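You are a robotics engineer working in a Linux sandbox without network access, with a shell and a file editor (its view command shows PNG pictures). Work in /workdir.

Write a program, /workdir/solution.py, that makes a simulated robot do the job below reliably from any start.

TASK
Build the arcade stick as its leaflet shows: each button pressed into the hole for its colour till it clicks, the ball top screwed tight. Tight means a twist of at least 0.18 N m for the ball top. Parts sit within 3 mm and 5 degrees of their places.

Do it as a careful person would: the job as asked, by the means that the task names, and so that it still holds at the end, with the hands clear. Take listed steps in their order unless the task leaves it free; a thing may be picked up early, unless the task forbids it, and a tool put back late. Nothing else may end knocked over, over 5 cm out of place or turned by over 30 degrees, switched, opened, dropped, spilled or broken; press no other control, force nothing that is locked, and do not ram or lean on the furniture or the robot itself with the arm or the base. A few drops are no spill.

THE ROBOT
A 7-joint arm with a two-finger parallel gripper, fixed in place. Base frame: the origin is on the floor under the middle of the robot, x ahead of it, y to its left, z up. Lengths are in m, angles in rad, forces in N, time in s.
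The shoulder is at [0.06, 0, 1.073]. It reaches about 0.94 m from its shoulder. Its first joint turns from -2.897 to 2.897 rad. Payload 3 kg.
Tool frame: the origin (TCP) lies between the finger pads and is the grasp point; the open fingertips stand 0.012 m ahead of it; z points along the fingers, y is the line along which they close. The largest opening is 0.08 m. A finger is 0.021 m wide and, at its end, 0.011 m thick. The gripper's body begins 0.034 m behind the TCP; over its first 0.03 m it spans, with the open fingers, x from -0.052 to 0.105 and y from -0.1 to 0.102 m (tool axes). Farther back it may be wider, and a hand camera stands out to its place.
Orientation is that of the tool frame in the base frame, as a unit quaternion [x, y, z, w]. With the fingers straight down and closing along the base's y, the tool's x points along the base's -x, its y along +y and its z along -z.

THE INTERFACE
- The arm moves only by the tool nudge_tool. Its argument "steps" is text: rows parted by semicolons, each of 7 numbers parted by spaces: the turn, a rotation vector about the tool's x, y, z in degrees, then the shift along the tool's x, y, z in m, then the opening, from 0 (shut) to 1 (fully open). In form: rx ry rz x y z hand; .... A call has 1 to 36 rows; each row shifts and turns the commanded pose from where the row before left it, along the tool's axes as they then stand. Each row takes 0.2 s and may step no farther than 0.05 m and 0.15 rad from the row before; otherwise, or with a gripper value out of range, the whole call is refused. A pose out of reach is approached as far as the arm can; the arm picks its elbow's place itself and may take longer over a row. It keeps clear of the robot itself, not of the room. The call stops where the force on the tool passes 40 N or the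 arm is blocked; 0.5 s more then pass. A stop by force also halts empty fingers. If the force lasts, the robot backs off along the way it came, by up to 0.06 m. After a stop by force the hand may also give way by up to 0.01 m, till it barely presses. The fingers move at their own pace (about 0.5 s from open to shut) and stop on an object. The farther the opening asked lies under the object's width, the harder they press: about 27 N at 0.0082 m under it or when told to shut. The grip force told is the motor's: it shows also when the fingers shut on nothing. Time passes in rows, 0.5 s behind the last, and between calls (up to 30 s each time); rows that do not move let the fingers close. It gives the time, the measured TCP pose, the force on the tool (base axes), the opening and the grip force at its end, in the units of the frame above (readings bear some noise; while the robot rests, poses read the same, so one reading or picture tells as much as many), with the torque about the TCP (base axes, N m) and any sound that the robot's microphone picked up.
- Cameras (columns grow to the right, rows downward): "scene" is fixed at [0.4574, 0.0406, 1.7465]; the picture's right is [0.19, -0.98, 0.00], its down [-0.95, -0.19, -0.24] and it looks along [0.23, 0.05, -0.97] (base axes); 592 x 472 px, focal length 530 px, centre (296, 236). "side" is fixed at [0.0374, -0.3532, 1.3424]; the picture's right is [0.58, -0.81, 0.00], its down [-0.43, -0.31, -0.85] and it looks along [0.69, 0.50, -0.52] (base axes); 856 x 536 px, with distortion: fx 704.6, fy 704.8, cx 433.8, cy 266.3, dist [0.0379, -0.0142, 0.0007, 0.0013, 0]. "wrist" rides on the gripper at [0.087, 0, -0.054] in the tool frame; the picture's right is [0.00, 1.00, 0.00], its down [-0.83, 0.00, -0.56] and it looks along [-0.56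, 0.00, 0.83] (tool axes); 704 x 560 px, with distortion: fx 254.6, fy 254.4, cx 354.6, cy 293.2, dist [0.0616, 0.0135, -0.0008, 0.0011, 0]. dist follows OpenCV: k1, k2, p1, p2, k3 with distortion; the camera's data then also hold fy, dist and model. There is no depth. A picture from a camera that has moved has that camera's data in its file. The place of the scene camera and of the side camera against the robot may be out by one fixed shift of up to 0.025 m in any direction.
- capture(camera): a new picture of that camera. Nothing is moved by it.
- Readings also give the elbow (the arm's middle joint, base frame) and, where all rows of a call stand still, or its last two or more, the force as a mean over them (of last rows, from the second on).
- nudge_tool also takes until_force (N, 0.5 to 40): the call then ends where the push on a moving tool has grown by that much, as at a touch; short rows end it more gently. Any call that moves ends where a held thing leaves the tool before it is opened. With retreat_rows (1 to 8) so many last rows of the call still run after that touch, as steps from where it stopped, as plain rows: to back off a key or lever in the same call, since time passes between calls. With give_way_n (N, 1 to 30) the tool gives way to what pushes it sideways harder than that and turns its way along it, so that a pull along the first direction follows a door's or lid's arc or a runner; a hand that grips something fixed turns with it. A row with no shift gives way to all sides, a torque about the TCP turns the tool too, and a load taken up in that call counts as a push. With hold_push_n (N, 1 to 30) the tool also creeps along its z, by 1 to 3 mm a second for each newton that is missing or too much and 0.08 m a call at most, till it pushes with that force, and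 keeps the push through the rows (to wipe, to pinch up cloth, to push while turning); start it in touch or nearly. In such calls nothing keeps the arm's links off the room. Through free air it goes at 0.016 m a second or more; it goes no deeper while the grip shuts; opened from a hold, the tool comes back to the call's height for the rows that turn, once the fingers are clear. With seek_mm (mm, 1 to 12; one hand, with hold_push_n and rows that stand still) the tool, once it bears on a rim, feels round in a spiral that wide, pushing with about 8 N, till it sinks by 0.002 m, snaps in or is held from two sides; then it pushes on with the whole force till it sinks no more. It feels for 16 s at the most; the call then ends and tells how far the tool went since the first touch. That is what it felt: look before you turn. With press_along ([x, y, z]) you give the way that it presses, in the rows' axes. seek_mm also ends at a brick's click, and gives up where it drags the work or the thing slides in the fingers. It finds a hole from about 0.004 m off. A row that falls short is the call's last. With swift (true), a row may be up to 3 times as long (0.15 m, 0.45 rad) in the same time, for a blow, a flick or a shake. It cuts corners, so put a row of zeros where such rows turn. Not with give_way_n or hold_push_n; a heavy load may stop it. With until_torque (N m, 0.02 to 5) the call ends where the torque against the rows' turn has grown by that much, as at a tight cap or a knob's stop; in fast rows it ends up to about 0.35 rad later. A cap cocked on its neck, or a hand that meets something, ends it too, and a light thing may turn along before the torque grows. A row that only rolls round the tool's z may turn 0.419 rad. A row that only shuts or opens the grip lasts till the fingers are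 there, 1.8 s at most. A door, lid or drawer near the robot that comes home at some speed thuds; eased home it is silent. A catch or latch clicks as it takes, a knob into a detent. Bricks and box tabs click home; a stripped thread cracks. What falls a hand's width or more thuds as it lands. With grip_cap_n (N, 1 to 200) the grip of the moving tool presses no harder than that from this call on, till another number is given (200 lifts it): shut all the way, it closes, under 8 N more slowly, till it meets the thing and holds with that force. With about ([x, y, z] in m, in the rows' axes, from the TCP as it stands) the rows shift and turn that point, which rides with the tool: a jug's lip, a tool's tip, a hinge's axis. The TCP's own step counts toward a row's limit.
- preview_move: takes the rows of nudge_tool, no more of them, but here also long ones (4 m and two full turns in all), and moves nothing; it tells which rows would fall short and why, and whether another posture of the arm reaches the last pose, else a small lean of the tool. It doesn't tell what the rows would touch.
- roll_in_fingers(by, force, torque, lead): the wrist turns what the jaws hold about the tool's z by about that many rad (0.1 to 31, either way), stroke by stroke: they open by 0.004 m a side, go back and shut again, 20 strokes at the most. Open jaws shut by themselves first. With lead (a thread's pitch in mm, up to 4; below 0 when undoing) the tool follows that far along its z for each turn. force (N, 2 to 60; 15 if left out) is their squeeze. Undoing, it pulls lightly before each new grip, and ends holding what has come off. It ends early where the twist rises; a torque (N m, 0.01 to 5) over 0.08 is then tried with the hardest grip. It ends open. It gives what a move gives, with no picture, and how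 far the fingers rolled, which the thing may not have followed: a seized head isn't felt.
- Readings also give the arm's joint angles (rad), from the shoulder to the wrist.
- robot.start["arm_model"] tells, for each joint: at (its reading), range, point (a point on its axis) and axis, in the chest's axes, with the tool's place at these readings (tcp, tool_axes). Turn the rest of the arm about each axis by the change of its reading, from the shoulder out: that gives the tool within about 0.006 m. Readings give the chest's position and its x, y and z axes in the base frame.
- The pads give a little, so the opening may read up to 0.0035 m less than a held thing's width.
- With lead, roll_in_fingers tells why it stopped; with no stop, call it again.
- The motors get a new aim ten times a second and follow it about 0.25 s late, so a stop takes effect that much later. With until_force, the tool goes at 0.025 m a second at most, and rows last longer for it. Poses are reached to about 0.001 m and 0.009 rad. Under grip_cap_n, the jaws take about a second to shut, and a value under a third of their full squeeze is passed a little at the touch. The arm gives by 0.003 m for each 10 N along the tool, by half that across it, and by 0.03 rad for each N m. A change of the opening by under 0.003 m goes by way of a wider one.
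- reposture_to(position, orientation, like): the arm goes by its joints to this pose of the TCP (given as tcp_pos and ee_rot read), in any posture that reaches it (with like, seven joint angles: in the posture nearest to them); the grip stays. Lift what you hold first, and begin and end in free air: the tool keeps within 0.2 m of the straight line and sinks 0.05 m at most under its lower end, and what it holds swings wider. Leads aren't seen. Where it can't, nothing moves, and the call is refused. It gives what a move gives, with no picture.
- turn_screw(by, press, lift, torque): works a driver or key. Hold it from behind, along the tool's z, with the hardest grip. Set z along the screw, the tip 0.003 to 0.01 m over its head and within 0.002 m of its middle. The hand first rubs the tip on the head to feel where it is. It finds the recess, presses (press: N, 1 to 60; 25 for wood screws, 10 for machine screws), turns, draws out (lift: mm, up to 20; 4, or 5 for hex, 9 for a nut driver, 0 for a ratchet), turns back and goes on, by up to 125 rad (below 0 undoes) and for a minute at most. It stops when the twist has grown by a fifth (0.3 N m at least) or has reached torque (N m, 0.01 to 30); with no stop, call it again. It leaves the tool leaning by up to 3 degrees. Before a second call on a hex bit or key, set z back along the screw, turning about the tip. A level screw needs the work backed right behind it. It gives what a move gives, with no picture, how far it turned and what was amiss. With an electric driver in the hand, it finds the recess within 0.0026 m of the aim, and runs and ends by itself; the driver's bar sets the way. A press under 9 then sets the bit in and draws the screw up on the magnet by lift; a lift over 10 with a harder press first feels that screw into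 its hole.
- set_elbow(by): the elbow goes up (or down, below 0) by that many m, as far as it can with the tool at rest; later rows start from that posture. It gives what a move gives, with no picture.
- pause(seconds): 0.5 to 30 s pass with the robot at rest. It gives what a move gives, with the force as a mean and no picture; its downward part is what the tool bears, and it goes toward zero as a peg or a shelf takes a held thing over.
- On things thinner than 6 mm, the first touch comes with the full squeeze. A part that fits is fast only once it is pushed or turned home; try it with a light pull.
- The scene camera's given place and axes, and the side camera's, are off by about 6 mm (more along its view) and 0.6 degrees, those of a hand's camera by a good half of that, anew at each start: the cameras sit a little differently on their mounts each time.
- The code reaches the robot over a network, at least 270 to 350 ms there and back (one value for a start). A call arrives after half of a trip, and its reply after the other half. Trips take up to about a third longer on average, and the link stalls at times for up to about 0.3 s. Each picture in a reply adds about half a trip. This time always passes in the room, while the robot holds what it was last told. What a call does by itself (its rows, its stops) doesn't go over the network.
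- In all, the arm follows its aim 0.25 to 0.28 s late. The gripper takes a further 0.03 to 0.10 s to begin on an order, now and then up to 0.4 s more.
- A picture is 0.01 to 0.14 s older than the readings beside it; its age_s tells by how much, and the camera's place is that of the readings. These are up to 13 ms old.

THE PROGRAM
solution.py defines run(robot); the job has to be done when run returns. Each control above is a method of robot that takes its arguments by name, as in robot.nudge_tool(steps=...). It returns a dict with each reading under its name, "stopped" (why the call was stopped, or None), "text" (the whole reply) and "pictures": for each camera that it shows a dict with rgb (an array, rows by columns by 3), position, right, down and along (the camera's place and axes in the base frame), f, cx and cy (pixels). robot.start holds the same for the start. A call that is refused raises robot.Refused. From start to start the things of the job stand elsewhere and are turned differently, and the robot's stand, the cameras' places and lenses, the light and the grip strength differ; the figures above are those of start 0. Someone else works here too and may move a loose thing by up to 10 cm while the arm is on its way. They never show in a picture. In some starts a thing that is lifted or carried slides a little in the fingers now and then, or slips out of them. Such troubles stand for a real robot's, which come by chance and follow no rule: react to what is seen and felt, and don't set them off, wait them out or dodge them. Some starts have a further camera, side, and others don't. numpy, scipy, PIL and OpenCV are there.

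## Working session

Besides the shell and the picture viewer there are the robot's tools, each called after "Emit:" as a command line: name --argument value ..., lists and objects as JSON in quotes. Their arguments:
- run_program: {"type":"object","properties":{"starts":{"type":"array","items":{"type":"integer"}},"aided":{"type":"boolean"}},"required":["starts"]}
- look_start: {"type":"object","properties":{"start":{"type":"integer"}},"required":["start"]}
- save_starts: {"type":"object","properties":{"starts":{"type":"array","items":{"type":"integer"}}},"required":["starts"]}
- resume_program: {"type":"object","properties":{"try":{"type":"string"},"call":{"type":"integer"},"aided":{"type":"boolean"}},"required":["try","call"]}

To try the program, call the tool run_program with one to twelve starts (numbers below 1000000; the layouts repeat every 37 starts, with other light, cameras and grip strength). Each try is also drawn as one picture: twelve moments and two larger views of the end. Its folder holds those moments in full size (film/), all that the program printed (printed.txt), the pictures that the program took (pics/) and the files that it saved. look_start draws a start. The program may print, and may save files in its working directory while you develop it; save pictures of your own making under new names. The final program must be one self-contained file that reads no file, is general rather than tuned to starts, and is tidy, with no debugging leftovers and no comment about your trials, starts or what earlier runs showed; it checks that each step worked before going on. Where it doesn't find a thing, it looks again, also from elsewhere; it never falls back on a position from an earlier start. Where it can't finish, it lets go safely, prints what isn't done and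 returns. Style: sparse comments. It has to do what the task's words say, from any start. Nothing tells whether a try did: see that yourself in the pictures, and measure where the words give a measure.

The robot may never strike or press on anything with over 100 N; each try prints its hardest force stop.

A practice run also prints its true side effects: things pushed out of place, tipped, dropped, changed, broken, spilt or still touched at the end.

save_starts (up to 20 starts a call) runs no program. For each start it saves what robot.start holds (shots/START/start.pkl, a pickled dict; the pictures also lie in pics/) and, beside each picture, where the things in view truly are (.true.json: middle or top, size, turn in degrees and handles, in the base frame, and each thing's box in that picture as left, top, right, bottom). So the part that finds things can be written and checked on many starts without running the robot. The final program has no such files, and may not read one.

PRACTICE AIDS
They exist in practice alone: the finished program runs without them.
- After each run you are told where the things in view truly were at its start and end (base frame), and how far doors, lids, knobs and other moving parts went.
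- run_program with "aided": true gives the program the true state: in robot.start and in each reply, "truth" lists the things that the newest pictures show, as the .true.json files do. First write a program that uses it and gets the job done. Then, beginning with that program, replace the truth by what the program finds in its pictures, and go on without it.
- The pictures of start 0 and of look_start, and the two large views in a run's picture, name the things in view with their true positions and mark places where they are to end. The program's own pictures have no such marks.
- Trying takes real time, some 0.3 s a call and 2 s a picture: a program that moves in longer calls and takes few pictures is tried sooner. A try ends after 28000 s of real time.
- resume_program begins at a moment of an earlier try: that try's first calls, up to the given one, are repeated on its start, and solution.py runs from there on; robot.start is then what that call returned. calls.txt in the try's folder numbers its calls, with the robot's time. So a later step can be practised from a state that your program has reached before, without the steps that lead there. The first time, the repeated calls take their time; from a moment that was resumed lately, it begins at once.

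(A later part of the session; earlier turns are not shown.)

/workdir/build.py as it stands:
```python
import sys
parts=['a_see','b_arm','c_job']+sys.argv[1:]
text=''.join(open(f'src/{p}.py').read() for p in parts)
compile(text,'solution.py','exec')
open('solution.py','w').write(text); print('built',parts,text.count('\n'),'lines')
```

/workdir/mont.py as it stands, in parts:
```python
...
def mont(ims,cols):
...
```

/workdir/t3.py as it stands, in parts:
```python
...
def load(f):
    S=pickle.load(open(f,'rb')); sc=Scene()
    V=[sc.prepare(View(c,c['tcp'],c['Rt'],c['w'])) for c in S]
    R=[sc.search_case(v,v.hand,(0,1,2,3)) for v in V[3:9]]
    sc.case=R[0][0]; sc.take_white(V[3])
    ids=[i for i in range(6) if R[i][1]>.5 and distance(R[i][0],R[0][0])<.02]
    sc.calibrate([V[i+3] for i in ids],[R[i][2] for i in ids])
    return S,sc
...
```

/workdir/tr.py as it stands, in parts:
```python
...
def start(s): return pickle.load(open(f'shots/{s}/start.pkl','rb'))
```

Emit:
run_program --starts '[2000,2003,2006,2009,2012,2015,2018,2021,2024,2027,2030,2033]'

```text
start 2000: the program ran to its end; ended at 1125 s after 281 calls; force stops 0; side effects: none; picture: runs/054_start2000/film.png
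truly, at the start (base frame, m): arcade stick case middle [0.422, 0.338, 0.786], turned -90.0 degrees; shaft sleeve middle [0.488, 0.646, 0.754], turned 125.0 degrees; dust washer middle [0.608, 0.594, 0.763], turned -83.0 degrees; arcade button middle [0.351, 0.555, 0.753], turned 44.0 degrees; arcade button middle [0.477, 0.578, 0.753], turned 111.0 degrees; arcade button middle [0.414, 0.593, 0.753], turned -53.0 degrees; arcade button middle [0.286, 0.628, 0.753], turned 115.0 degrees; arcade button middle [0.403, 0.715, 0.753], turned 95.0 degrees; arcade button middle [0.623, 0.34, 0.753], turned 132.0 degrees; arcade button middle [0.287, 0.309, 0.753], turned 10.0 degrees; arcade button middle [0.475, 0.723, 0.753], turned 172.0 degrees; small start button middle [0.34, 0.717, 0.753], turned 58.0 degrees; ball top middle [0.563, 0.374, 0.756], turned -94.0 degrees; thumb nut middle [0.325, 0.12, 0.762], turned -90.0 degrees; memory stick middle [0.448, 0.119, 0.769], turned -90.0 degrees; thumb nut middle [0.325, 0.084, 0.762], turned -90.0 degrees
truly, at the end (base frame, m): arcade stick case middle [0.421, 0.338, 0.786], turned -90.0 degrees; shaft sleeve middle [0.414, 0.423, 0.808], turned 127.0 degrees; dust washer middle [0.413, 0.423, 0.795], turned -83.0 degrees; arcade button middle [0.402, 0.274, 0.789], turned 45.0 degrees; arcade button middle [0.441, 0.303, 0.789], turned 60.0 degrees; arcade button middle [0.441, 0.267, 0.789], turned -78.0 degrees; arcade button middle [0.402, 0.31, 0.789], turned 116.0 degrees; arcade button middle [0.388, 0.343, 0.789], turned 36.0 degrees; arcade button middle [0.435, 0.231, 0.789], turned 87.0 degrees; arcade button middle [0.427, 0.336, 0.789], turned 10.0 degrees; arcade button middle [0.396, 0.238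, 0.789], turned 146.0 degrees; small start button middle [0.488, 0.37, 0.789], turned 54.0 degrees; ball top middle [0.414, 0.423, 0.838], turned 54.0 degrees; peg stand middle [0.607, 0.599, 0.753], turned -83.0 degrees; memory stick middle [0.448, 0.119, 0.769], turned -90.0 degrees; thumb nut middle [0.325, 0.12, 0.762], turned -90.0 degrees
The arcade stick is built.

start 2003: the program ran to its end; ended at 1106 s after 291 calls; force stops 0; side effects: none; picture: runs/054_start2003/film.png
truly, at the start (base frame, m): arcade stick case middle [0.561, 0.176, 0.786], turned -176.0 degrees; shaft sleeve middle [0.374, 0.26, 0.754], turned -32.0 degrees; dust washer middle [0.629, 0.467, 0.763], turned -90.0 degrees; arcade button middle [0.487, 0.401, 0.753], turned -5.0 degrees; arcade button middle [0.415, 0.461, 0.753], turned -14.0 degrees; arcade button middle [0.523, 0.574, 0.753], turned 6.0 degrees; arcade button middle [0.436, 0.542, 0.753], turned -107.0 degrees; arcade button middle [0.543, 0.512, 0.753], turned -72.0 degrees; arcade button middle [0.486, 0.461, 0.753], turned 113.0 degrees; arcade button middle [0.34, 0.394, 0.753], turned 107.0 degrees; arcade button middle [0.363, 0.147, 0.753], turned 27.0 degrees; small start button middle [0.7, 0.453, 0.753], turned 35.0 degrees; ball top middle [0.399, 0.34, 0.756], turned -114.0 degrees
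truly, at the end (base frame, m): arcade stick case middle [0.56, 0.175, 0.786], turned -176.0 degrees; shaft sleeve middle [0.644, 0.19, 0.808], turned -30.0 degrees; dust washer middle [0.644, 0.19, 0.795], turned -90.0 degrees; arcade button middle [0.559, 0.169, 0.789], turned -11.0 degrees; arcade button middle [0.458, 0.193, 0.789], turned -14.0 degrees; arcade button middle [0.563, 0.209, 0.789], turned 6.0 degrees; arcade button middle [0.53, 0.192, 0.789], turned -107.0 degrees; arcade button middle [0.49, 0.15, 0.789], turned -72.0 degrees; arcade button middle [0.454, 0.154, 0.789], turned 113.0 degrees; arcade button middle [0.494, 0.19, 0.789], turned 107.0 degrees; arcade button middle [0.526, 0.153, 0.789], turned 27.0 degrees; small start button middle [0.597, 0.112, 0.789], turned 36.0 degrees; ball top middle [0.644, 0.19, 0.838], turned -99.0 degrees; glue stick middle [0.725, 0.015, 0.788], turned -90.0 degrees; leaflet middle [0.837, 0.325, 0.873], turned -90.0 degrees; cotton bud pot middle [0.82, 0.03, 0.787], turned -90.0 degrees
The arcade stick is built.

start 2006: the program ran to its end; ended at 1090 s after 276 calls; force stops 2, the hardest at 40 N; side effects: none; picture: runs/054_start2006/film.png
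truly, at the start (base frame, m): arcade stick case middle [0.446, 0.156, 0.786], turned 17.0 degrees; shaft sleeve middle [0.465, 0.61, 0.754], turned 109.0 degrees; dust washer middle [0.504, 0.432, 0.763], turned -83.0 degrees; arcade button middle [0.595, 0.471, 0.753], turned 106.0 degrees; arcade button middle [0.364, 0.389, 0.753], turned 107.0 degrees; arcade button middle [0.622, 0.571, 0.753], turned -73.0 degrees; arcade button middle [0.296, 0.556, 0.753], turned -64.0 degrees; arcade button middle [0.414, 0.602, 0.753], turned 115.0 degrees; arcade button middle [0.509, 0.587, 0.753], turned -9.0 degrees; arcade button middle [0.331, 0.491, 0.753], turned -21.0 degrees; arcade button middle [0.407, 0.512, 0.753], turned -21.0 degrees; small start button middle [0.425, 0.374, 0.753], turned 68.0 degrees; ball top middle [0.399, 0.449, 0.756], turned -66.0 degrees; memory stick middle [0.448, -0.031, 0.769], turned -90.0 degrees; graphics card middle [0.571, -0.129, 0.805], turned -90.0 degrees; memory stick middle [0.448, -0.081, 0.769], turned -90.0 degrees
truly, at the end (base frame, m): arcade stick case middle [0.445, 0.155, 0.786], turned 17.0 degrees; shaft sleeve middle [0.367, 0.123, 0.808], turned 118.0 degrees; dust washer middle [0.367, 0.123, 0.795], turned -83.0 degrees; arcade button middle [0.445, 0.161, 0.789], turned 106.0 degrees; arcade button middle [0.473, 0.185, 0.789], turned 106.0 degrees; arcade button middle [0.508, 0.195, 0.789], turned -121.0 degrees; arcade button middle [0.478, 0.145, 0.789], turned -63.0 degrees; arcade button middle [0.45, 0.122, 0.789], turned 116.0 degrees; arcade button middle [0.544, 0.2, 0.789], turned -69.0 degrees; arcade button middle [0.512, 0.156, 0.789], turned -20.0 degrees; arcade button middle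 [0.549, 0.161, 0.789], turned -20.0 degrees; small start button middle [0.395, 0.209, 0.789], turned 69.0 degrees; ball top middle [0.366, 0.122, 0.838], turned 32.0 degrees; thumb nut middle [0.325, -0.03, 0.762], turned -90.0 degrees; memory stick middle [0.448, -0.031, 0.769], turned -90.0 degrees; thumb nut middle [0.325, -0.066, 0.762], turned -90.0 degrees
The arcade stick is built.

start 2009: the program ran to its end; ended at 1158 s after 292 calls; force stops 0; side effects: none; picture: runs/054_start2009/film.png
truly, at the start (base frame, m): arcade stick case middle [0.525, 0.182, 0.786], turned -90.0 degrees; shaft sleeve middle [0.483, 0.371, 0.754], turned -154.0 degrees; dust washer middle [0.677, 0.386, 0.763], turned -92.0 degrees; arcade button middle [0.498, 0.463, 0.753], turned 38.0 degrees; arcade button middle [0.408, 0.371, 0.753], turned 113.0 degrees; arcade button middle [0.509, 0.528, 0.753], turned -91.0 degrees; arcade button middle [0.567, 0.475, 0.753], turned 18.0 degrees; arcade button middle [0.431, 0.44, 0.753], turned -135.0 degrees; arcade button middle [0.374, 0.197, 0.753], turned -60.0 degrees; arcade button middle [0.401, 0.525, 0.753], turned 28.0 degrees; arcade button middle [0.686, 0.172, 0.753], turned 169.0 degrees; small start button middle [0.59, 0.397, 0.753], turned -4.0 degrees; ball top middle [0.668, 0.552, 0.756], turned 114.0 degrees; peg stand middle [0.677, 0.391, 0.753], turned -92.0 degrees
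truly, at the end (base frame, m): arcade stick case middle [0.526, 0.182, 0.786], turned -90.0 degrees; shaft sleeve middle [0.517, 0.267, 0.808], turned -154.0 degrees; dust washer middle [0.517, 0.267, 0.795], turned -92.0 degrees; arcade button middle [0.532, 0.18, 0.789], turned 38.0 degrees; arcade button middle [0.502, 0.081, 0.789], turned 115.0 degrees; arcade button middle [0.493, 0.187, 0.789], turned -146.0 degrees; arcade button middle [0.507, 0.153, 0.789], turned 18.0 degrees; arcade button middle [0.547, 0.111, 0.789], turned 130.0 degrees; arcade button middle [0.541, 0.075, 0.789], turned -155.0 degrees; arcade button middle [0.508, 0.117, 0.789], turned -10.0 degrees; arcade button middle [0.547, 0.147, 0.789], turned 101.0 degrees; small start button middle [0.592, 0.215, 0.789], turned -4.0 degrees; ball top middle [0.518, 0.267, 0.838], turned -115.0 degrees; peg stand middle [0.677, 0.391, 0.753], turned -92.0 degrees; leaflet middle [0.841, 0.272, 0.873], turned -87.0 degrees; memory stick middle [0.548, -0.081, 0.769], turned -90.0 degrees
The arcade stick is built.

start 2012: the program ran to its end; ended at 1016 s after 265 calls; force stops 0; side effects: none; picture: runs/054_start2012/film.png
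truly, at the start (base frame, m): arcade stick case middle [0.413, 0.31, 0.786], turned -90.0 degrees; shaft sleeve middle [0.337, 0.492, 0.754], turned 38.0 degrees; dust washer middle [0.581, 0.584, 0.763], turned -92.0 degrees; arcade button middle [0.579, 0.316, 0.753], turned 92.0 degrees; arcade button middle [0.322, 0.547, 0.753], turned 135.0 degrees; arcade button middle [0.426, 0.534, 0.753], turned -55.0 degrees; arcade button middle [0.502, 0.562, 0.753], turned 133.0 degrees; arcade button middle [0.459, 0.687, 0.753], turned 44.0 degrees; arcade button middle [0.298, 0.639, 0.753], turned 10.0 degrees; arcade button middle [0.502, 0.625, 0.753], turned 20.0 degrees; arcade button middle [0.656, 0.623, 0.753], turned 39.0 degrees; small start button middle [0.555, 0.397, 0.753], turned -125.0 degrees; ball top middle [0.377, 0.614, 0.756], turned 170.0 degrees; graphics card middle [0.571, -0.029, 0.805], turned -90.0 degrees; memory stick middle [0.448, 0.019, 0.769], turned -90.0 degrees; memory stick middle [0.448, 0.069, 0.769], turned -90.0 degrees
truly, at the end (base frame, m): arcade stick case middle [0.413, 0.31, 0.786], turned -90.0 degrees; shaft sleeve middle [0.405, 0.395, 0.808], turned 38.0 degrees; dust washer middle [0.405, 0.395, 0.795], turned -92.0 degrees; arcade button middle [0.419, 0.308, 0.789], turned 92.0 degrees; arcade button middle [0.433, 0.275, 0.789], turned 38.0 degrees; arcade button middle [0.433, 0.239, 0.789], turned -79.0 degrees; arcade button middle [0.427, 0.203, 0.789], turned 133.0 degrees; arcade button middle [0.38, 0.315, 0.789], turned -37.0 degrees; arcade button middle [0.394, 0.282, 0.789], turned 11.0 degrees; arcade button middle [0.394, 0.246, 0.789], turned 22.0 degrees; arcade button middle [0.388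, 0.21, 0.789], turned 56.0 degrees; small start button middle [0.479, 0.342, 0.789], turned -123.0 degrees; ball top middle [0.405, 0.395, 0.838], turned -86.0 degrees; peg stand middle [0.581, 0.589, 0.753], turned -92.0 degrees; memory stick middle [0.448, 0.069, 0.769], turned -90.0 degrees; thumb nut middle [0.325, 0.07, 0.762], turned -90.0 degrees
The arcade stick is built.

start 2015: the program ran to its end; ended at 1373 s after 352 calls; force stops 1, the hardest at 40 N; side effects: none; picture: runs/054_start2015/film.png
truly, at the start (base frame, m): arcade stick case middle [0.52, 0.284, 0.786], turned -180.0 degrees; shaft sleeve middle [0.641, 0.49, 0.754], turned 22.0 degrees; dust washer middle [0.544, 0.507, 0.763], turned -98.0 degrees; arcade button middle [0.326, 0.435, 0.753], turned 62.0 degrees; arcade button middle [0.465, 0.458, 0.753], turned 149.0 degrees; arcade button middle [0.374, 0.707, 0.753], turned 41.0 degrees; arcade button middle [0.296, 0.584, 0.753], turned -21.0 degrees; arcade button middle [0.512, 0.686, 0.753], turned 171.0 degrees; arcade button middle [0.385, 0.562, 0.753], turned 105.0 degrees; arcade button middle [0.392, 0.462, 0.753], turned 27.0 degrees; arcade button middle [0.436, 0.639, 0.753], turned -2.0 degrees; small start button middle [0.632, 0.654, 0.753], turned 145.0 degrees; ball top middle [0.439, 0.701, 0.756], turned 126.0 degrees
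truly, at the end (base frame, m): arcade stick case middle [0.519, 0.284, 0.786], turned -180.0 degrees; shaft sleeve middle [0.605, 0.292, 0.808], turned 21.0 degrees; dust washer middle [0.605, 0.292, 0.795], turned -99.0 degrees; arcade button middle [0.517, 0.278, 0.789], turned 61.0 degrees; arcade button middle [0.484, 0.264, 0.789], turned 104.0 degrees; arcade button middle [0.524, 0.317, 0.789], turned 12.0 degrees; arcade button middle [0.491, 0.303, 0.789], turned -20.0 degrees; arcade button middle [0.448, 0.263, 0.789], turned 98.0 degrees; arcade button middle [0.412, 0.269, 0.789], turned 82.0 degrees; arcade button middle [0.455, 0.302, 0.789], turned 27.0 degrees; arcade button middle [0.419, 0.308, 0.789], turned -4.0 degrees; small start button middle [0.552, 0.218, 0.789], turned 84.0 degrees; ball top middle [0.604, 0.292, 0.838], turned -164.0 degrees; glue stick middle [0.675, 0.115, 0.788], turned -90.0 degrees; leaflet middle [0.793, 0.416, 0.873], turned -86.0 degrees; cotton bud pot middle [0.77, 0.13, 0.787], turned -90.0 degrees
The arcade stick is built.

start 2018: the program ran to its end; ended at 1309 s after 326 calls; force stops 0; side effects: none; picture: runs/054_start2018/film.png
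truly, at the start (base frame, m): arcade stick case middle [0.532, 0.147, 0.786], turned -168.0 degrees; shaft sleeve middle [0.609, 0.583, 0.754], turned 138.0 degrees; dust washer middle [0.618, 0.435, 0.763], turned -90.0 degrees; arcade button middle [0.502, 0.473, 0.753], turned -97.0 degrees; arcade button middle [0.369, 0.428, 0.753], turned -65.0 degrees; arcade button middle [0.501, 0.377, 0.753], turned -99.0 degrees; arcade button middle [0.685, 0.466, 0.753], turned 50.0 degrees; arcade button middle [0.412, 0.54, 0.753], turned 77.0 degrees; arcade button middle [0.444, 0.425, 0.753], turned -40.0 degrees; arcade button middle [0.315, 0.217, 0.753], turned 75.0 degrees; arcade button middle [0.504, 0.545, 0.753], turned -53.0 degrees; small start button middle [0.503, 0.309, 0.753], turned 116.0 degrees; ball top middle [0.438, 0.604, 0.756], turned -15.0 degrees; memory stick middle [0.498, -0.031, 0.769], turned -90.0 degrees; thumb nut middle [0.375, -0.03, 0.762], turned -90.0 degrees; memory stick middle [0.498, -0.081, 0.769], turned -90.0 degrees
truly, at the end (base frame, m): arcade stick case middle [0.532, 0.145, 0.786], turned -168.0 degrees; shaft sleeve middle [0.613, 0.172, 0.808], turned 143.0 degrees; dust washer middle [0.613, 0.171, 0.795], turned -90.0 degrees; arcade button middle [0.465, 0.15, 0.789], turned -97.0 degrees; arcade button middle [0.502, 0.118, 0.789], turned -162.0 degrees; arcade button middle [0.467, 0.11, 0.789], turned -99.0 degrees; arcade button middle [0.5, 0.158, 0.789], turned 46.0 degrees; arcade button middle [0.53, 0.179, 0.789], turned 78.0 degrees; arcade button middle [0.43, 0.108, 0.789], turned -41.0 degrees; arcade button middle [0.531, 0.139, 0.789], turned 75.0 degrees; arcade button middle [0.429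, 0.148, 0.789], turned -43.0 degrees; small start button middle [0.578, 0.088, 0.789], turned 119.0 degrees; ball top middle [0.613, 0.171, 0.838], turned 44.0 degrees; glue stick middle [0.725, 0.015, 0.788], turned -90.0 degrees; leaflet middle [0.836, 0.309, 0.873], turned -93.0 degrees; memory stick middle [0.498, -0.031, 0.769], turned -90.0 degrees
The arcade stick is built.

start 2021: the program ran to its end; ended at 1115 s after 273 calls; force stops 0; side effects: none; picture: runs/054_start2021/film.png
truly, at the start (base frame, m): arcade stick case middle [0.422, 0.307, 0.786], turned -47.0 degrees; shaft sleeve middle [0.178, 0.69, 0.754], turned -127.0 degrees; dust washer middle [0.334, 0.596, 0.763], turned -48.0 degrees; arcade button middle [0.239, 0.419, 0.753], turned 47.0 degrees; arcade button middle [0.079, 0.533, 0.753], turned 162.0 degrees; arcade button middle [0.505, 0.483, 0.753], turned 27.0 degrees; arcade button middle [0.208, 0.557, 0.753], turned -67.0 degrees; arcade button middle [0.103, 0.442, 0.753], turned -51.0 degrees; arcade button middle [0.407, 0.627, 0.753], turned -85.0 degrees; arcade button middle [0.283, 0.769, 0.753], turned -157.0 degrees; arcade button middle [0.184, 0.47, 0.753], turned -103.0 degrees; small start button middle [0.302, 0.494, 0.753], turned -79.0 degrees; ball top middle [0.139, 0.578, 0.756], turned 169.0 degrees; thumb nut middle [0.499, 0.103, 0.762], turned -45.0 degrees; thumb nut middle [0.524, 0.077, 0.762], turned -45.0 degrees; memory stick middle [0.586, 0.189, 0.769], turned -45.0 degrees
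truly, at the end (base frame, m): arcade stick case middle [0.421, 0.306, 0.786], turned -47.0 degrees; shaft sleeve middle [0.357, 0.362, 0.808], turned -126.0 degrees; dust washer middle [0.358, 0.361, 0.795], turned -47.0 degrees; arcade button middle [0.427, 0.309, 0.789], turned 48.0 degrees; arcade button middle [0.472, 0.216, 0.789], turned 106.0 degrees; arcade button middle [0.485, 0.268, 0.789], turned -3.0 degrees; arcade button middle [0.427, 0.272, 0.789], turned -58.0 degrees; arcade button middle [0.394, 0.287, 0.789], turned -50.0 degrees; arcade button middle [0.505, 0.237, 0.789], turned -151.0 degrees; arcade button middle [0.452, 0.246, 0.789], turned 143.0 degrees; arcade button middle [0.46, 0.294, 0.789], turned 144.0 degrees; small start button middle [0.447, 0.374, 0.789], turned -78.0 degrees; ball top middle [0.357, 0.362, 0.838], turned -170.0 degrees; peg stand middle [0.33, 0.6, 0.753], turned -48.0 degrees; memory stick middle [0.586, 0.189, 0.769], turned -45.0 degrees; thumb nut middle [0.499, 0.103, 0.762], turned -45.0 degrees
The arcade stick is built.

start 2024: the program ran to its end; ended at 1280 s after 311 calls; force stops 5, the hardest at 40 N; side effects: none; picture: runs/054_start2024/film.png
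truly, at the start (base frame, m): arcade stick case middle [0.404, -0.222, 0.786], turned -134.0 degrees; shaft sleeve middle [0.62, -0.011, 0.754], turned 48.0 degrees; dust washer middle [0.692, -0.127, 0.763], turned -131.0 degrees; arcade button middle [0.487, 0.047, 0.753], turned -155.0 degrees; arcade button middle [0.497, 0.119, 0.753], turned -135.0 degrees; arcade button middle [0.568, -0.321, 0.753], turned -146.0 degrees; arcade button middle [0.593, 0.036, 0.753], turned -120.0 degrees; arcade button middle [0.549, 0.084, 0.753], turned -57.0 degrees; arcade button middle [0.651, 0.115, 0.753], turned 67.0 degrees; arcade button middle [0.541, -0.071, 0.753], turned 87.0 degrees; arcade button middle [0.362, -0.036, 0.753], turned 56.0 degrees; small start button middle [0.711, 0.046, 0.753], turned -67.0 degrees; ball top middle [0.61, 0.164, 0.756], turned 114.0 degrees; memory stick middle [0.259, -0.374, 0.769], turned -135.0 degrees; glue stick middle [0.453, -0.502, 0.788], turned -135.0 degrees; memory stick middle [0.224, -0.41, 0.769], turned -135.0 degrees
truly, at the end (base frame, m): arcade stick case middle [0.402, -0.221, 0.786], turned -134.0 degrees; shaft sleeve middle [0.456, -0.155, 0.808], turned 48.0 degrees; dust washer middle [0.456, -0.155, 0.795], turned -130.0 degrees; arcade button middle [0.344, -0.254, 0.789], turned 142.0 degrees; arcade button middle [0.314, -0.276, 0.789], turned -134.0 degrees; arcade button middle [0.367, -0.287, 0.789], turned 125.0 degrees; arcade button middle [0.337, -0.308, 0.789], turned 147.0 degrees; arcade button middle [0.382, -0.195, 0.789], turned -57.0 degrees; arcade button middle [0.369, -0.229, 0.789], turned 31.0 degrees; arcade button middle [0.405, -0.227, 0.789], turned 88.0 degrees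; arcade button middle [0.392, -0.261, 0.789], turned -3.0 degrees; small start button middle [0.472, -0.245, 0.789], turned -66.0 degrees; ball top middle [0.456, -0.155, 0.838], turned 137.0 degrees; peg stand middle [0.695, -0.123, 0.753], turned -131.0 degrees; memory stick middle [0.259, -0.374, 0.769], turned -135.0 degrees; leaflet middle [0.748, -0.352, 0.873], turned -132.0 degrees
The arcade stick is built.

start 2027: the program ran to its end; ended at 1207 s after 313 calls; force stops 3, the hardest at 83 N; side effects: none; picture: runs/054_start2027/film.png
truly, at the start (base frame, m): arcade stick case middle [0.463, 0.11, 0.786], turned -90.0 degrees; shaft sleeve middle [0.698, 0.386, 0.754], turned 46.0 degrees; dust washer middle [0.618, 0.335, 0.763], turned -90.0 degrees; arcade button middle [0.325, 0.195, 0.753], turned 30.0 degrees; arcade button middle [0.397, 0.347, 0.753], turned -90.0 degrees; arcade button middle [0.685, 0.225, 0.753], turned -148.0 degrees; arcade button middle [0.462, 0.448, 0.753], turned -69.0 degrees; arcade button middle [0.363, 0.412, 0.753], turned 145.0 degrees; arcade button middle [0.525, 0.433, 0.753], turned -47.0 degrees; arcade button middle [0.393, 0.296, 0.753], turned 83.0 degrees; arcade button middle [0.451, 0.295, 0.753], turned -109.0 degrees; small start button middle [0.615, 0.102, 0.753], turned -49.0 degrees; ball top middle [0.585, 0.472, 0.756], turned 92.0 degrees; peg stand middle [0.618, 0.34, 0.753], turned -90.0 degrees
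truly, at the end (base frame, m): arcade stick case middle [0.463, 0.112, 0.786], turned -90.0 degrees; shaft sleeve middle [0.454, 0.197, 0.808], turned 46.0 degrees; dust washer middle [0.454, 0.197, 0.795], turned -90.0 degrees; arcade button middle [0.444, 0.047, 0.789], turned 31.0 degrees; arcade button middle [0.438, 0.011, 0.789], turned -82.0 degrees; arcade button middle [0.483, 0.04, 0.789], turned -88.0 degrees; arcade button middle [0.444, 0.083, 0.789], turned -68.0 degrees; arcade button middle [0.43, 0.116, 0.789], turned 145.0 degrees; arcade button middle [0.477, 0.004, 0.789], turned -47.0 degrees; arcade button middle [0.469, 0.11, 0.789], turned 82.0 degrees; arcade button middle [0.483, 0.076, 0.789], turned -95.0 degrees; small start button middle [0.529, 0.144, 0.789], turned -49.0 degrees; ball top middle [0.454, 0.197, 0.838], turned 137.0 degrees; peg stand middle [0.618, 0.34, 0.753], turned -90.0 degrees; memory stick middle [0.498, -0.131, 0.769], turned -90.0 degrees; thumb nut middle [0.375, -0.13, 0.762], turned -90.0 degrees
The arcade stick is built.

start 2030: the program ran to its end; ended at 1129 s after 292 calls; force stops 3, the hardest at 40 N; side effects: none; picture: runs/054_start2030/film.png
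truly, at the start (base frame, m): arcade stick case middle [0.463, 0.16, 0.786], turned -90.0 degrees; shaft sleeve middle [0.563, 0.55, 0.754], turned 58.0 degrees; dust washer middle [0.595, 0.413, 0.763], turned -90.0 degrees; arcade button middle [0.344, 0.411, 0.753], turned -170.0 degrees; arcade button middle [0.305, 0.292, 0.753], turned 20.0 degrees; arcade button middle [0.695, 0.352, 0.753], turned 149.0 degrees; arcade button middle [0.508, 0.354, 0.753], turned -63.0 degrees; arcade button middle [0.361, 0.356, 0.753], turned 178.0 degrees; arcade button middle [0.465, 0.51, 0.753], turned -46.0 degrees; arcade button middle [0.668, 0.532, 0.753], turned 170.0 degrees; arcade button middle [0.686, 0.12, 0.753], turned -11.0 degrees; small start button middle [0.406, 0.43, 0.753], turned 29.0 degrees; ball top middle [0.679, 0.424, 0.756], turned -5.0 degrees; thumb nut middle [0.375, -0.08, 0.762], turned -90.0 degrees; memory stick middle [0.498, -0.081, 0.769], turned -90.0 degrees; thumb nut middle [0.375, -0.116, 0.762], turned -90.0 degrees
truly, at the end (base frame, m): arcade stick case middle [0.463, 0.16, 0.786], turned -90.0 degrees; shaft sleeve middle [0.454, 0.245, 0.808], turned 61.0 degrees; dust washer middle [0.454, 0.244, 0.795], turned -89.0 degrees; arcade button middle [0.469, 0.158, 0.789], turned -169.0 degrees; arcade button middle [0.483, 0.124, 0.789], turned -46.0 degrees; arcade button middle [0.43, 0.165, 0.789], turned 149.0 degrees; arcade button middle [0.478, 0.052, 0.789], turned -62.0 degrees; arcade button middle [0.483, 0.088, 0.789], turned 178.0 degrees; arcade button middle [0.444, 0.131, 0.789], turned -56.0 degrees; arcade button middle [0.444, 0.095, 0.789], turned 146.0 degrees; arcade button middle [0.439,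 0.059, 0.789], turned -11.0 degrees; small start button middle [0.529, 0.192, 0.789], turned 29.0 degrees; ball top middle [0.454, 0.245, 0.838], turned 78.0 degrees; peg stand middle [0.595, 0.418, 0.753], turned -90.0 degrees; memory stick middle [0.498, -0.081, 0.769], turned -90.0 degrees; thumb nut middle [0.375, -0.08, 0.762], turned -90.0 degrees
The arcade stick is built.

start 2033: the program ran to its end; ended at 1475 s after 369 calls; force stops 2, the hardest at 40 N; side effects: none; picture: runs/054_start2033/film.png
truly, at the start (base frame, m): arcade stick case middle [0.45, -0.136, 0.786], turned -137.0 degrees; shaft sleeve middle [0.642, -0.053, 0.747], turned 30.0 degrees; dust washer middle [0.736, -0.046, 0.763], turned -146.0 degrees; arcade button middle [0.667, -0.234, 0.753], turned 172.0 degrees; arcade button middle [0.486, 0.083, 0.753], turned -131.0 degrees; arcade button middle [0.79, 0.115, 0.753], turned 8.0 degrees; arcade button middle [0.66, 0.068, 0.753], turned 121.0 degrees; arcade button middle [0.554, 0.138, 0.753], turned 137.0 degrees; arcade button middle [0.754, -0.158, 0.753], turned 70.0 degrees; arcade button middle [0.604, -0.197, 0.753], turned -163.0 degrees; arcade button middle [0.89, 0.016, 0.753], turned -143.0 degrees; small start button middle [0.595, -0.027, 0.753], turned 118.0 degrees; ball top middle [0.697, 0.216, 0.756], turned 30.0 degrees; memory stick middle [0.33, -0.304, 0.769], turned -135.0 degrees; thumb nut middle [0.244, -0.216, 0.762], turned -135.0 degrees; memory stick middle [0.295, -0.339, 0.769], turned -135.0 degrees
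truly, at the end (base frame, m): arcade stick case middle [0.45, -0.136, 0.786], turned -137.0 degrees; shaft sleeve middle [0.506, -0.072, 0.808], turned 64.0 degrees; dust washer middle [0.506, -0.072, 0.795], turned -146.0 degrees; arcade button middle [0.39, -0.166, 0.789], turned 172.0 degrees; arcade button middle [0.438, -0.174, 0.789], turned 167.0 degrees; arcade button middle [0.431, -0.108, 0.789], turned -74.0 degrees; arcade button middle [0.416, -0.141, 0.789], turned 121.0 degrees; arcade button middle [0.411, -0.199, 0.789], turned 106.0 degrees; arcade button middle [0.381, -0.219, 0.789], turned 7.0 degrees; arcade button middle [0.452, -0.141, 0.789], turned -163.0 degrees; arcade button middle [0.359, -0.186, 0.789], turned -179.0 degrees; small start button middle [0.518, -0.162, 0.789], turned 119.0 degrees; ball top middle [0.507, -0.072, 0.838], turned 67.0 degrees; peg stand middle [0.741, -0.044, 0.753], turned -146.0 degrees; memory stick middle [0.33, -0.304, 0.769], turned -135.0 degrees; thumb nut middle [0.244, -0.216, 0.762], turned -135.0 degrees
The arcade stick is built.
```

```bash
cd /workdir && ls runs/054_start2027 && head -5 runs/054_start2027/calls.txt | cut -c1-300 && grep -n -i "stop" runs/054_start2027/calls.txt | cut -c1-260 | grep -v "grown\|touch" | head -20
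```

```text
calls.txt
film
film.png
pics
printed.txt
solution.py
1 2.4 s nudge_tool
2 2.7 s capture
3 6.5 s nudge_tool
4 6.9 s capture
5 10.1 s nudge_tool
```

View /workdir/runs/054_start2027/film.png

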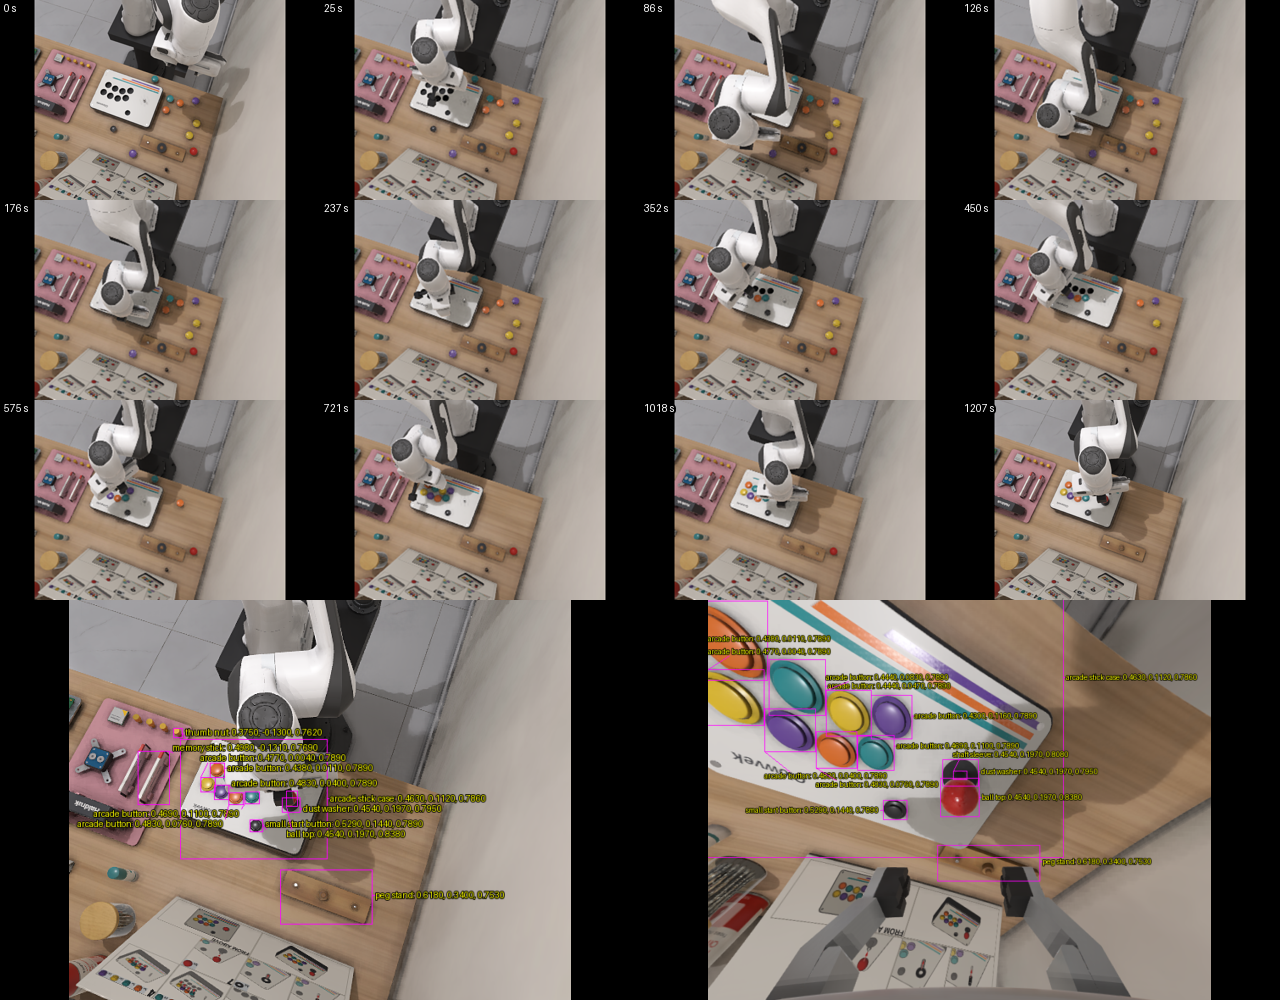

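```bash
cd /workdir && python build.py dbg && awk '{t=$2; if (NR>1) printf "%s:%s%.0f ", $1, substr($4,1,1), t-p; p=t}' runs/054_start2027/calls.txt; echo; ls runs/054_start2027/pics | head -4; cat runs/054_start2027/pics/$(ls runs/054_start2027/pics | grep json | sed -n 5p) | head -c 900
```

```text
built ['a_see', 'b_arm', 'c_job', 'dbg'] 1993 lines
2:c0 3:n4 4:c0 5:n3 6:c0 7:n3 8:c0 9:n6 10:c0 11:n5 12:c0 13:n3 14:c0 15:n5 16:c0 17:n4 18:n6 19:c0 20:n3 21:c0 22:n3 23:c0 24:n3 25:c0 26:n17 27:c0 28:n6 29:c0 30:n8 31:c0 32:n9 33:c0 34:n8 35:c0 36:n10 37:c0 38:n11 39:n3 40:c0 41:n8 42:n1 43:n2 44:n3 45:c0 46:n8 47:c0 48:n6 49:n5 50:n1 51:n2 52:n2 53:n6 54:n2 55:n7 56:c0 57:n10 58:n3 59:c0 60:n9 61:n2 62:n2 63:n4 64:c0 65:n9 66:c0 67:n6 68:n1 69:n2 70:n3 71:n6 72:n2 73:n5 74:c0 75:n10 76:n3 77:c0 78:n7 79:n2 80:n2 81:n4 82:c0 83:n8 84:c0 85:n6 86:n10 87:n1 88:n2 89:n3 90:n6 91:n1 92:n5 93:c0 94:n12 95:n3 96:c0 97:n8 98:n1 99:n2 100:n4 101:c0 102:n8 103:c0 104:n6 105:n2 106:n2 107:n2 108:n6 109:n1 110:n6 111:c0 112:n11 113:n4 114:c0 115:n8 116:n2 117:n2 118:n5 119:c0 120:n9 121:c0 122:n5 123:n7 124:n1 125:n2 126:n2 127:n6 128:n2 129:n6 130:c0 131:n8 132:c0 133:n6 134:c0 135:n11 136:n3 137:c0 138:n8 139:n2 140:n2 141:n4 142:c0 143:n9 144:c0 145:n7 146:n6 147:n1 148:n2 149:n2 150:n6 151:n2 152:n5 153:c0 154:n11 155:n4 156:c0 157:n8 158:n2 159:n2 160:n5 161:c0 162:n8 163:c0 164:n6 165:n1 166:n2 167:n2 168:n5 169:n2 170:n7 171:c0 172:n10 173:n3 174:c0 175:n8 176:n2 177:n2 178:n4 179:c0 180:n9 181:c0 182:n6 183:n2 184:n2 185:n2 186:n6 187:n2 188:n5 189:c0 190:n10 191:n3 192:c0 193:n8 194:n2 195:n2 196:n5 197:c0 198:n8 199:c0 200:n6 201:n3 202:n2 203:c0 204:n9 205:r2 206:n3 207:c0 208:n5 209:c0 210:n7 211:c0 212:n7 213:c0 214:n7 215:c0 216:n8 217:c0 218:n9 219:n4 220:n1 221:n6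 222:n2 223:n8 224:c0 225:n12 226:n5 227:n3 228:n1 229:n2 230:c0 231:n5 232:c0 233:n4 234:c0 235:n11 236:n3 237:c0 238:n9 239:n2 240:n2 241:n5 242:c0 243:n9 244:c0 245:n6 246:n2 247:n2 248:n2 249:n6 250:n2 251:n6 252:c0 253:n11 254:n3 255:c0 256:n9 257:n2 258:n2 259:n4 260:c0 261:n4 262:c0 263:n8 264:n6 265:n1 266:n2 267:n8 268:c0 269:n4 270:s1 271:r4 272:n5 273:c0 274:n11 275:n3 276:c0 277:n9 278:n2 279:n2 280:n4 281:c0 282:n7 283:c0 284:n10 285:n2 286:n2 287:n2 288:n3 289:c0 290:n6 291:c0 292:n11 293:n4 294:c0 295:n8 296:n2 297:n2 298:n4 299:c0 300:n5 301:c0 302:n6 303:n7 304:c0 305:n4 306:n1 307:n1 308:r62 309:r36 310:n1 311:n3 312:n3 313:c0 
000_scene.json
000_scene.png
000_side.json
000_side.png
{"position": [0.3981, 0.0914, 1.0937], "right": [-0.2541, 0.9671, 0.0069], "down": [0.7983, 0.2057, 0.5662], "along": [0.5462, 0.1494, -0.8243], "f": 254.6, "cx": 354.6, "cy": 293.2, "fy": 254.4, "dist": [0.0616, 0.0135, -0.0008, 0.0011, 0], "model": "radial", "age_s": 0.039}
```

Emit:
run_program --starts '[2027]' --aided true

```text
start 2027: the program ran to its end; ended at 1041 s after 269 calls; force stops 1, the hardest at 40 N; side effects: none; picture: runs/055_start2027/film.png
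truly, at the start (base frame, m): arcade stick case middle [0.463, 0.11, 0.786], turned -90.0 degrees; shaft sleeve middle [0.698, 0.386, 0.754], turned 46.0 degrees; dust washer middle [0.618, 0.335, 0.763], turned -90.0 degrees; arcade button middle [0.325, 0.195, 0.753], turned 30.0 degrees; arcade button middle [0.397, 0.347, 0.753], turned -90.0 degrees; arcade button middle [0.685, 0.225, 0.753], turned -148.0 degrees; arcade button middle [0.462, 0.448, 0.753], turned -69.0 degrees; arcade button middle [0.363, 0.412, 0.753], turned 145.0 degrees; arcade button middle [0.525, 0.433, 0.753], turned -47.0 degrees; arcade button middle [0.393, 0.296, 0.753], turned 83.0 degrees; arcade button middle [0.451, 0.295, 0.753], turned -109.0 degrees; small start button middle [0.615, 0.102, 0.753], turned -49.0 degrees; ball top middle [0.585, 0.472, 0.756], turned 92.0 degrees; peg stand middle [0.618, 0.34, 0.753], turned -90.0 degrees
truly, at the end (base frame, m): arcade stick case middle [0.463, 0.11, 0.786], turned -90.0 degrees; shaft sleeve middle [0.454, 0.195, 0.808], turned 46.0 degrees; dust washer middle [0.454, 0.196, 0.795], turned -90.0 degrees; arcade button middle [0.444, 0.046, 0.789], turned 32.0 degrees; arcade button middle [0.438, 0.01, 0.789], turned -89.0 degrees; arcade button middle [0.483, 0.039, 0.789], turned 123.0 degrees; arcade button middle [0.444, 0.082, 0.789], turned -68.0 degrees; arcade button middle [0.43, 0.115, 0.789], turned -179.0 degrees; arcade button middle [0.477, 0.003, 0.789], turned -46.0 degrees; arcade button middle [0.469, 0.108, 0.789], turned 83.0 degrees; arcade button middle [0.483, 0.075, 0.789], turned -94.0 degrees; small start button middle [0.529, 0.142, 0.789], turned -49.0 degrees; ball top middle [0.454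, 0.195, 0.838], turned 132.0 degrees; peg stand middle [0.618, 0.34, 0.753], turned -90.0 degrees; memory stick middle [0.498, -0.131, 0.769], turned -90.0 degrees; thumb nut middle [0.375, -0.13, 0.762], turned -90.0 degrees
The arcade stick is built.
calls 269 pics 72 simt 1040.5 cpu 188
```

```bash
cd /workdir && ls runs/054_start2027/pics | grep png | tr '\n' ' ' | cut -c1-1800; cat mont.py; python - <<'E'
import glob,cv2,json
from mont import *
fs=sorted(glob.glob('runs/054_start2027/pics/*wrist.png'))
caps=[int(l.split()[0]) for l in open('runs/054_start2027/calls.txt') if 'capture' in l]
print(len(fs),len(caps))
ims=[]
for c,f in zip(caps,fs[1:]):
    if 189<=c<=232:
        j=json.load(open(f[:-3]+'json')); print(c,f[-14:],j['position'],j['along'])
        im=cv2.resize(cv2.imread(f),(422,336),interpolation=cv2.INTER_AREA); cv2.putText(im,str(c),(5,20),0,.6,(0,0,255),2); ims.append(im)
cv2.imwrite('v/a.png',mont(ims[:12],4))
E
```

```text
000_scene.png 000_side.png 000_wrist.png 002_wrist.png 005_wrist.png 007_wrist.png 010_wrist.png 013_wrist.png 016_wrist.png 018_wrist.png 021_wrist.png 025_wrist.png 027_wrist.png 030_wrist.png 032_wrist.png 035_wrist.png 038_wrist.png 041_wrist.png 044_wrist.png 047_wrist.png 050_wrist.png 054_wrist.png 060_wrist.png 063_wrist.png 074_wrist.png 078_wrist.png 084_wrist.png 087_wrist.png 096_wrist.png 100_wrist.png 106_wrist.png 108_wrist.png 119_wrist.png 123_wrist.png 129_wrist.png 131_wrist.png 140_wrist.png 144_wrist.png 149_wrist.png 152_wrist.png 162_wrist.png 164_wrist.png 166_wrist.png 170_wrist.png 175_wrist.png 178_wrist.png 188_wrist.png 191_wrist.png 197_wrist.png 199_wrist.png 208_wrist.png 211_wrist.png 216_wrist.png 219_wrist.png 227_wrist.png 231_wrist.png 236_wrist.png 238_wrist.png 243_wrist.png 247_wrist.png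 249_wrist.png 251_wrist.png 253_wrist.png 256_wrist.png 258_wrist.png 265_wrist.png 272_wrist.png 274_wrist.png 276_wrist.png 279_wrist.png 285_wrist.png 287_wrist.png 295_wrist.png 299_wrist.png 304_wrist.png 306_wrist.png 313_wrist.png 318_wrist.png 321_wrist.png 326_wrist.png 329_wrist.png 335_wrist.png 337_wrist.png 340_wrist.png 346_wrist.png 348_wrist.png 351_wrist.png 361_wrist.png 
import sys,cv2,numpy as np
def mont(ims,cols):
    h=max(i.shape[0] for i in ims); w=max(i.shape[1] for i in ims)
    rows=(len(ims)+cols-1)//cols
    o=np.zeros((rows*h,cols*w,3),np.uint8)
    for k,i in enumerate(ims):
        if i.ndim==2: i=cv2.cvtColor(i,cv2.COLOR_GRAY2BGR)
        o[k//cols*h:k//cols*h+i.shape[0],k%cols*w:k%cols*w+i.shape[1]]=i
    return o
86 85
189 /227_wrist.png [0.4825, 0.3457, 0.9303] [-0.5603, -0.0002, -0.8283]
192 /231_wrist.png [0.4826, 0.3501, 0.8477] [-0.5668, -0.0023, -0.8239]
197 /236_wrist.png [0.5256, 0.0101, 0.9324] [-0.5601, 0.0009, -0.8284]
199 /238_wrist.png [0.5238, 0.0106, 0.8807] [-0.56, 0.0013, -0.8285]
203 /243_wrist.png [0.5252, 0.0094, 0.9323] [-0.5445, 0.0171, -0.8386]
207 /247_wrist.png [0.3796, 0.0908, 1.0323] [0.5395, 0.157, -0.8271]
209 /249_wrist.png [0.403, 0.173, 1.0024] [0.4019, -0.3939, -0.8267]
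211 /251_wrist.png [0.4434, 0.0287, 1.0025] [0.1346, 0.5441, -0.8282]
213 /253_wrist.png [0.5475, 0.1356, 1.0023] [-0.5387, -0.1481, -0.8294]
215 /256_wrist.png [0.522, 0.0364, 0.9324] [-0.5428, -0.1566, -0.8251]
217 /258_wrist.png [0.5212, 0.034, 0.901] [-0.5389, -0.1474, -0.8294]
224 /265_wrist.png [0.4754, 0.4592, 0.9296] [-0.2802, -0.4845, -0.8287]
230 /272_wrist.png [0.4738, 0.4604, 0.8541] [-0.2865, -0.487, -0.8251]
232 /274_wrist.png [0.4313, 0.382, 0.893] [-0.3367, -0.4471, -0.8286]
```

View /workdir/v/a.png

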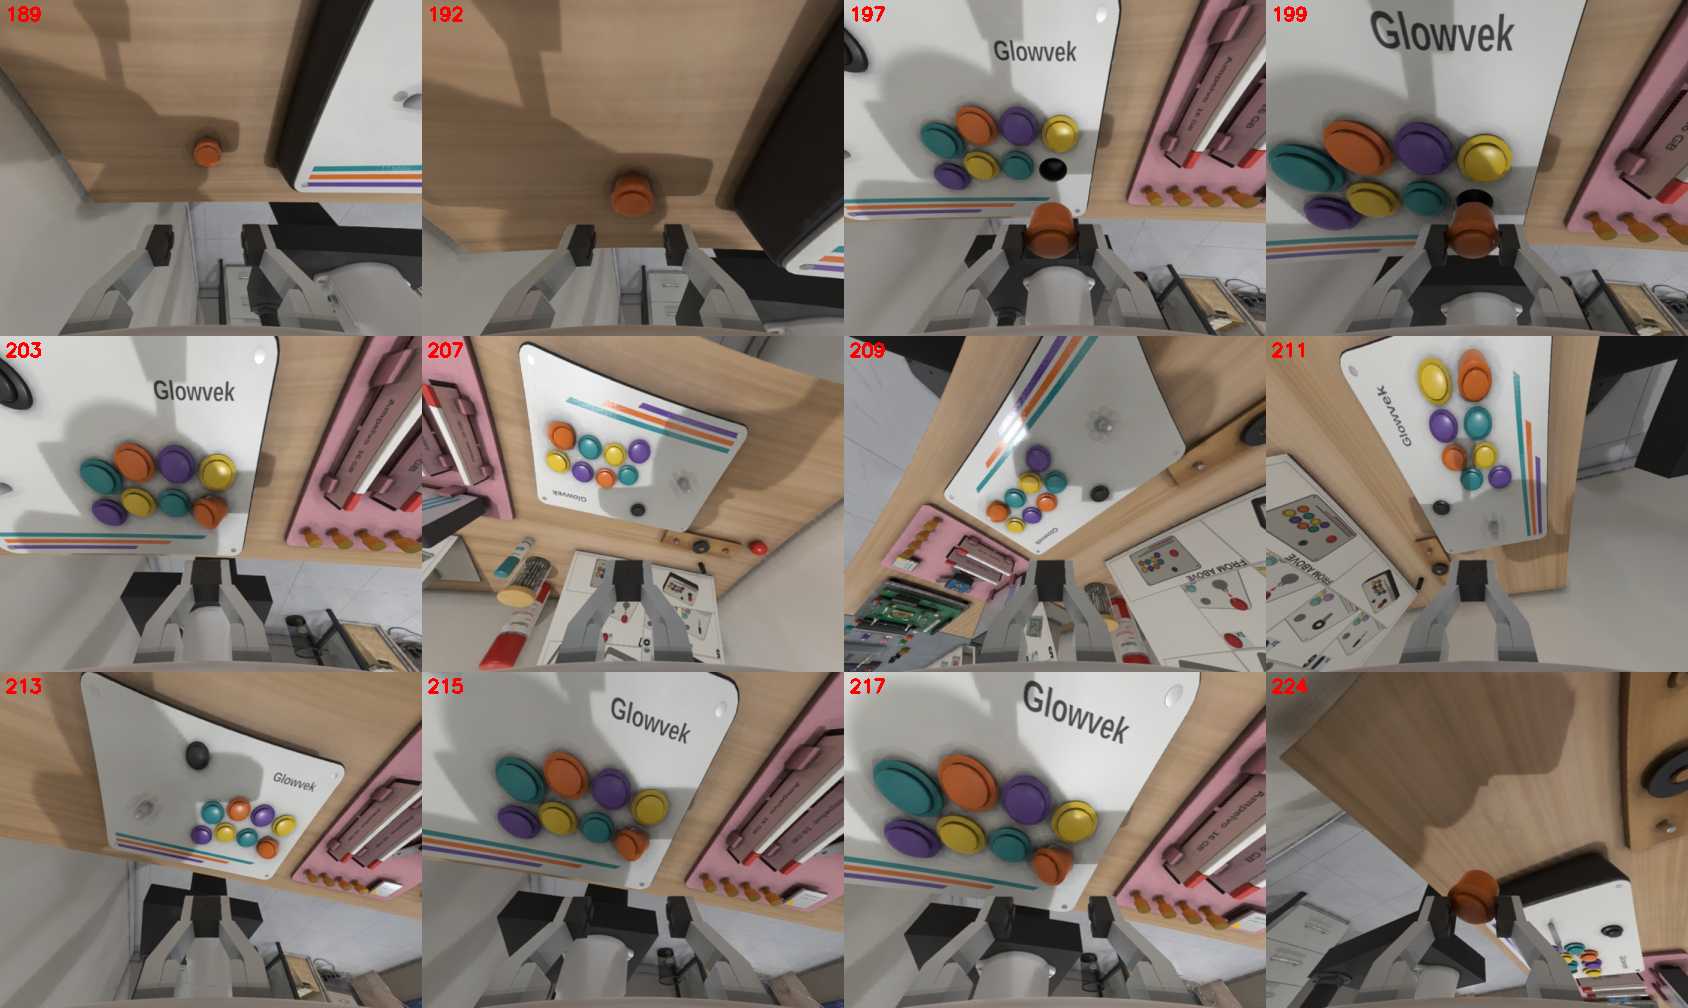

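```bash
cd /workdir && cat > solution.py <<'E'
def run(robot):
    print(robot.start["text"])
E
echo ok
```

```text
ok
```

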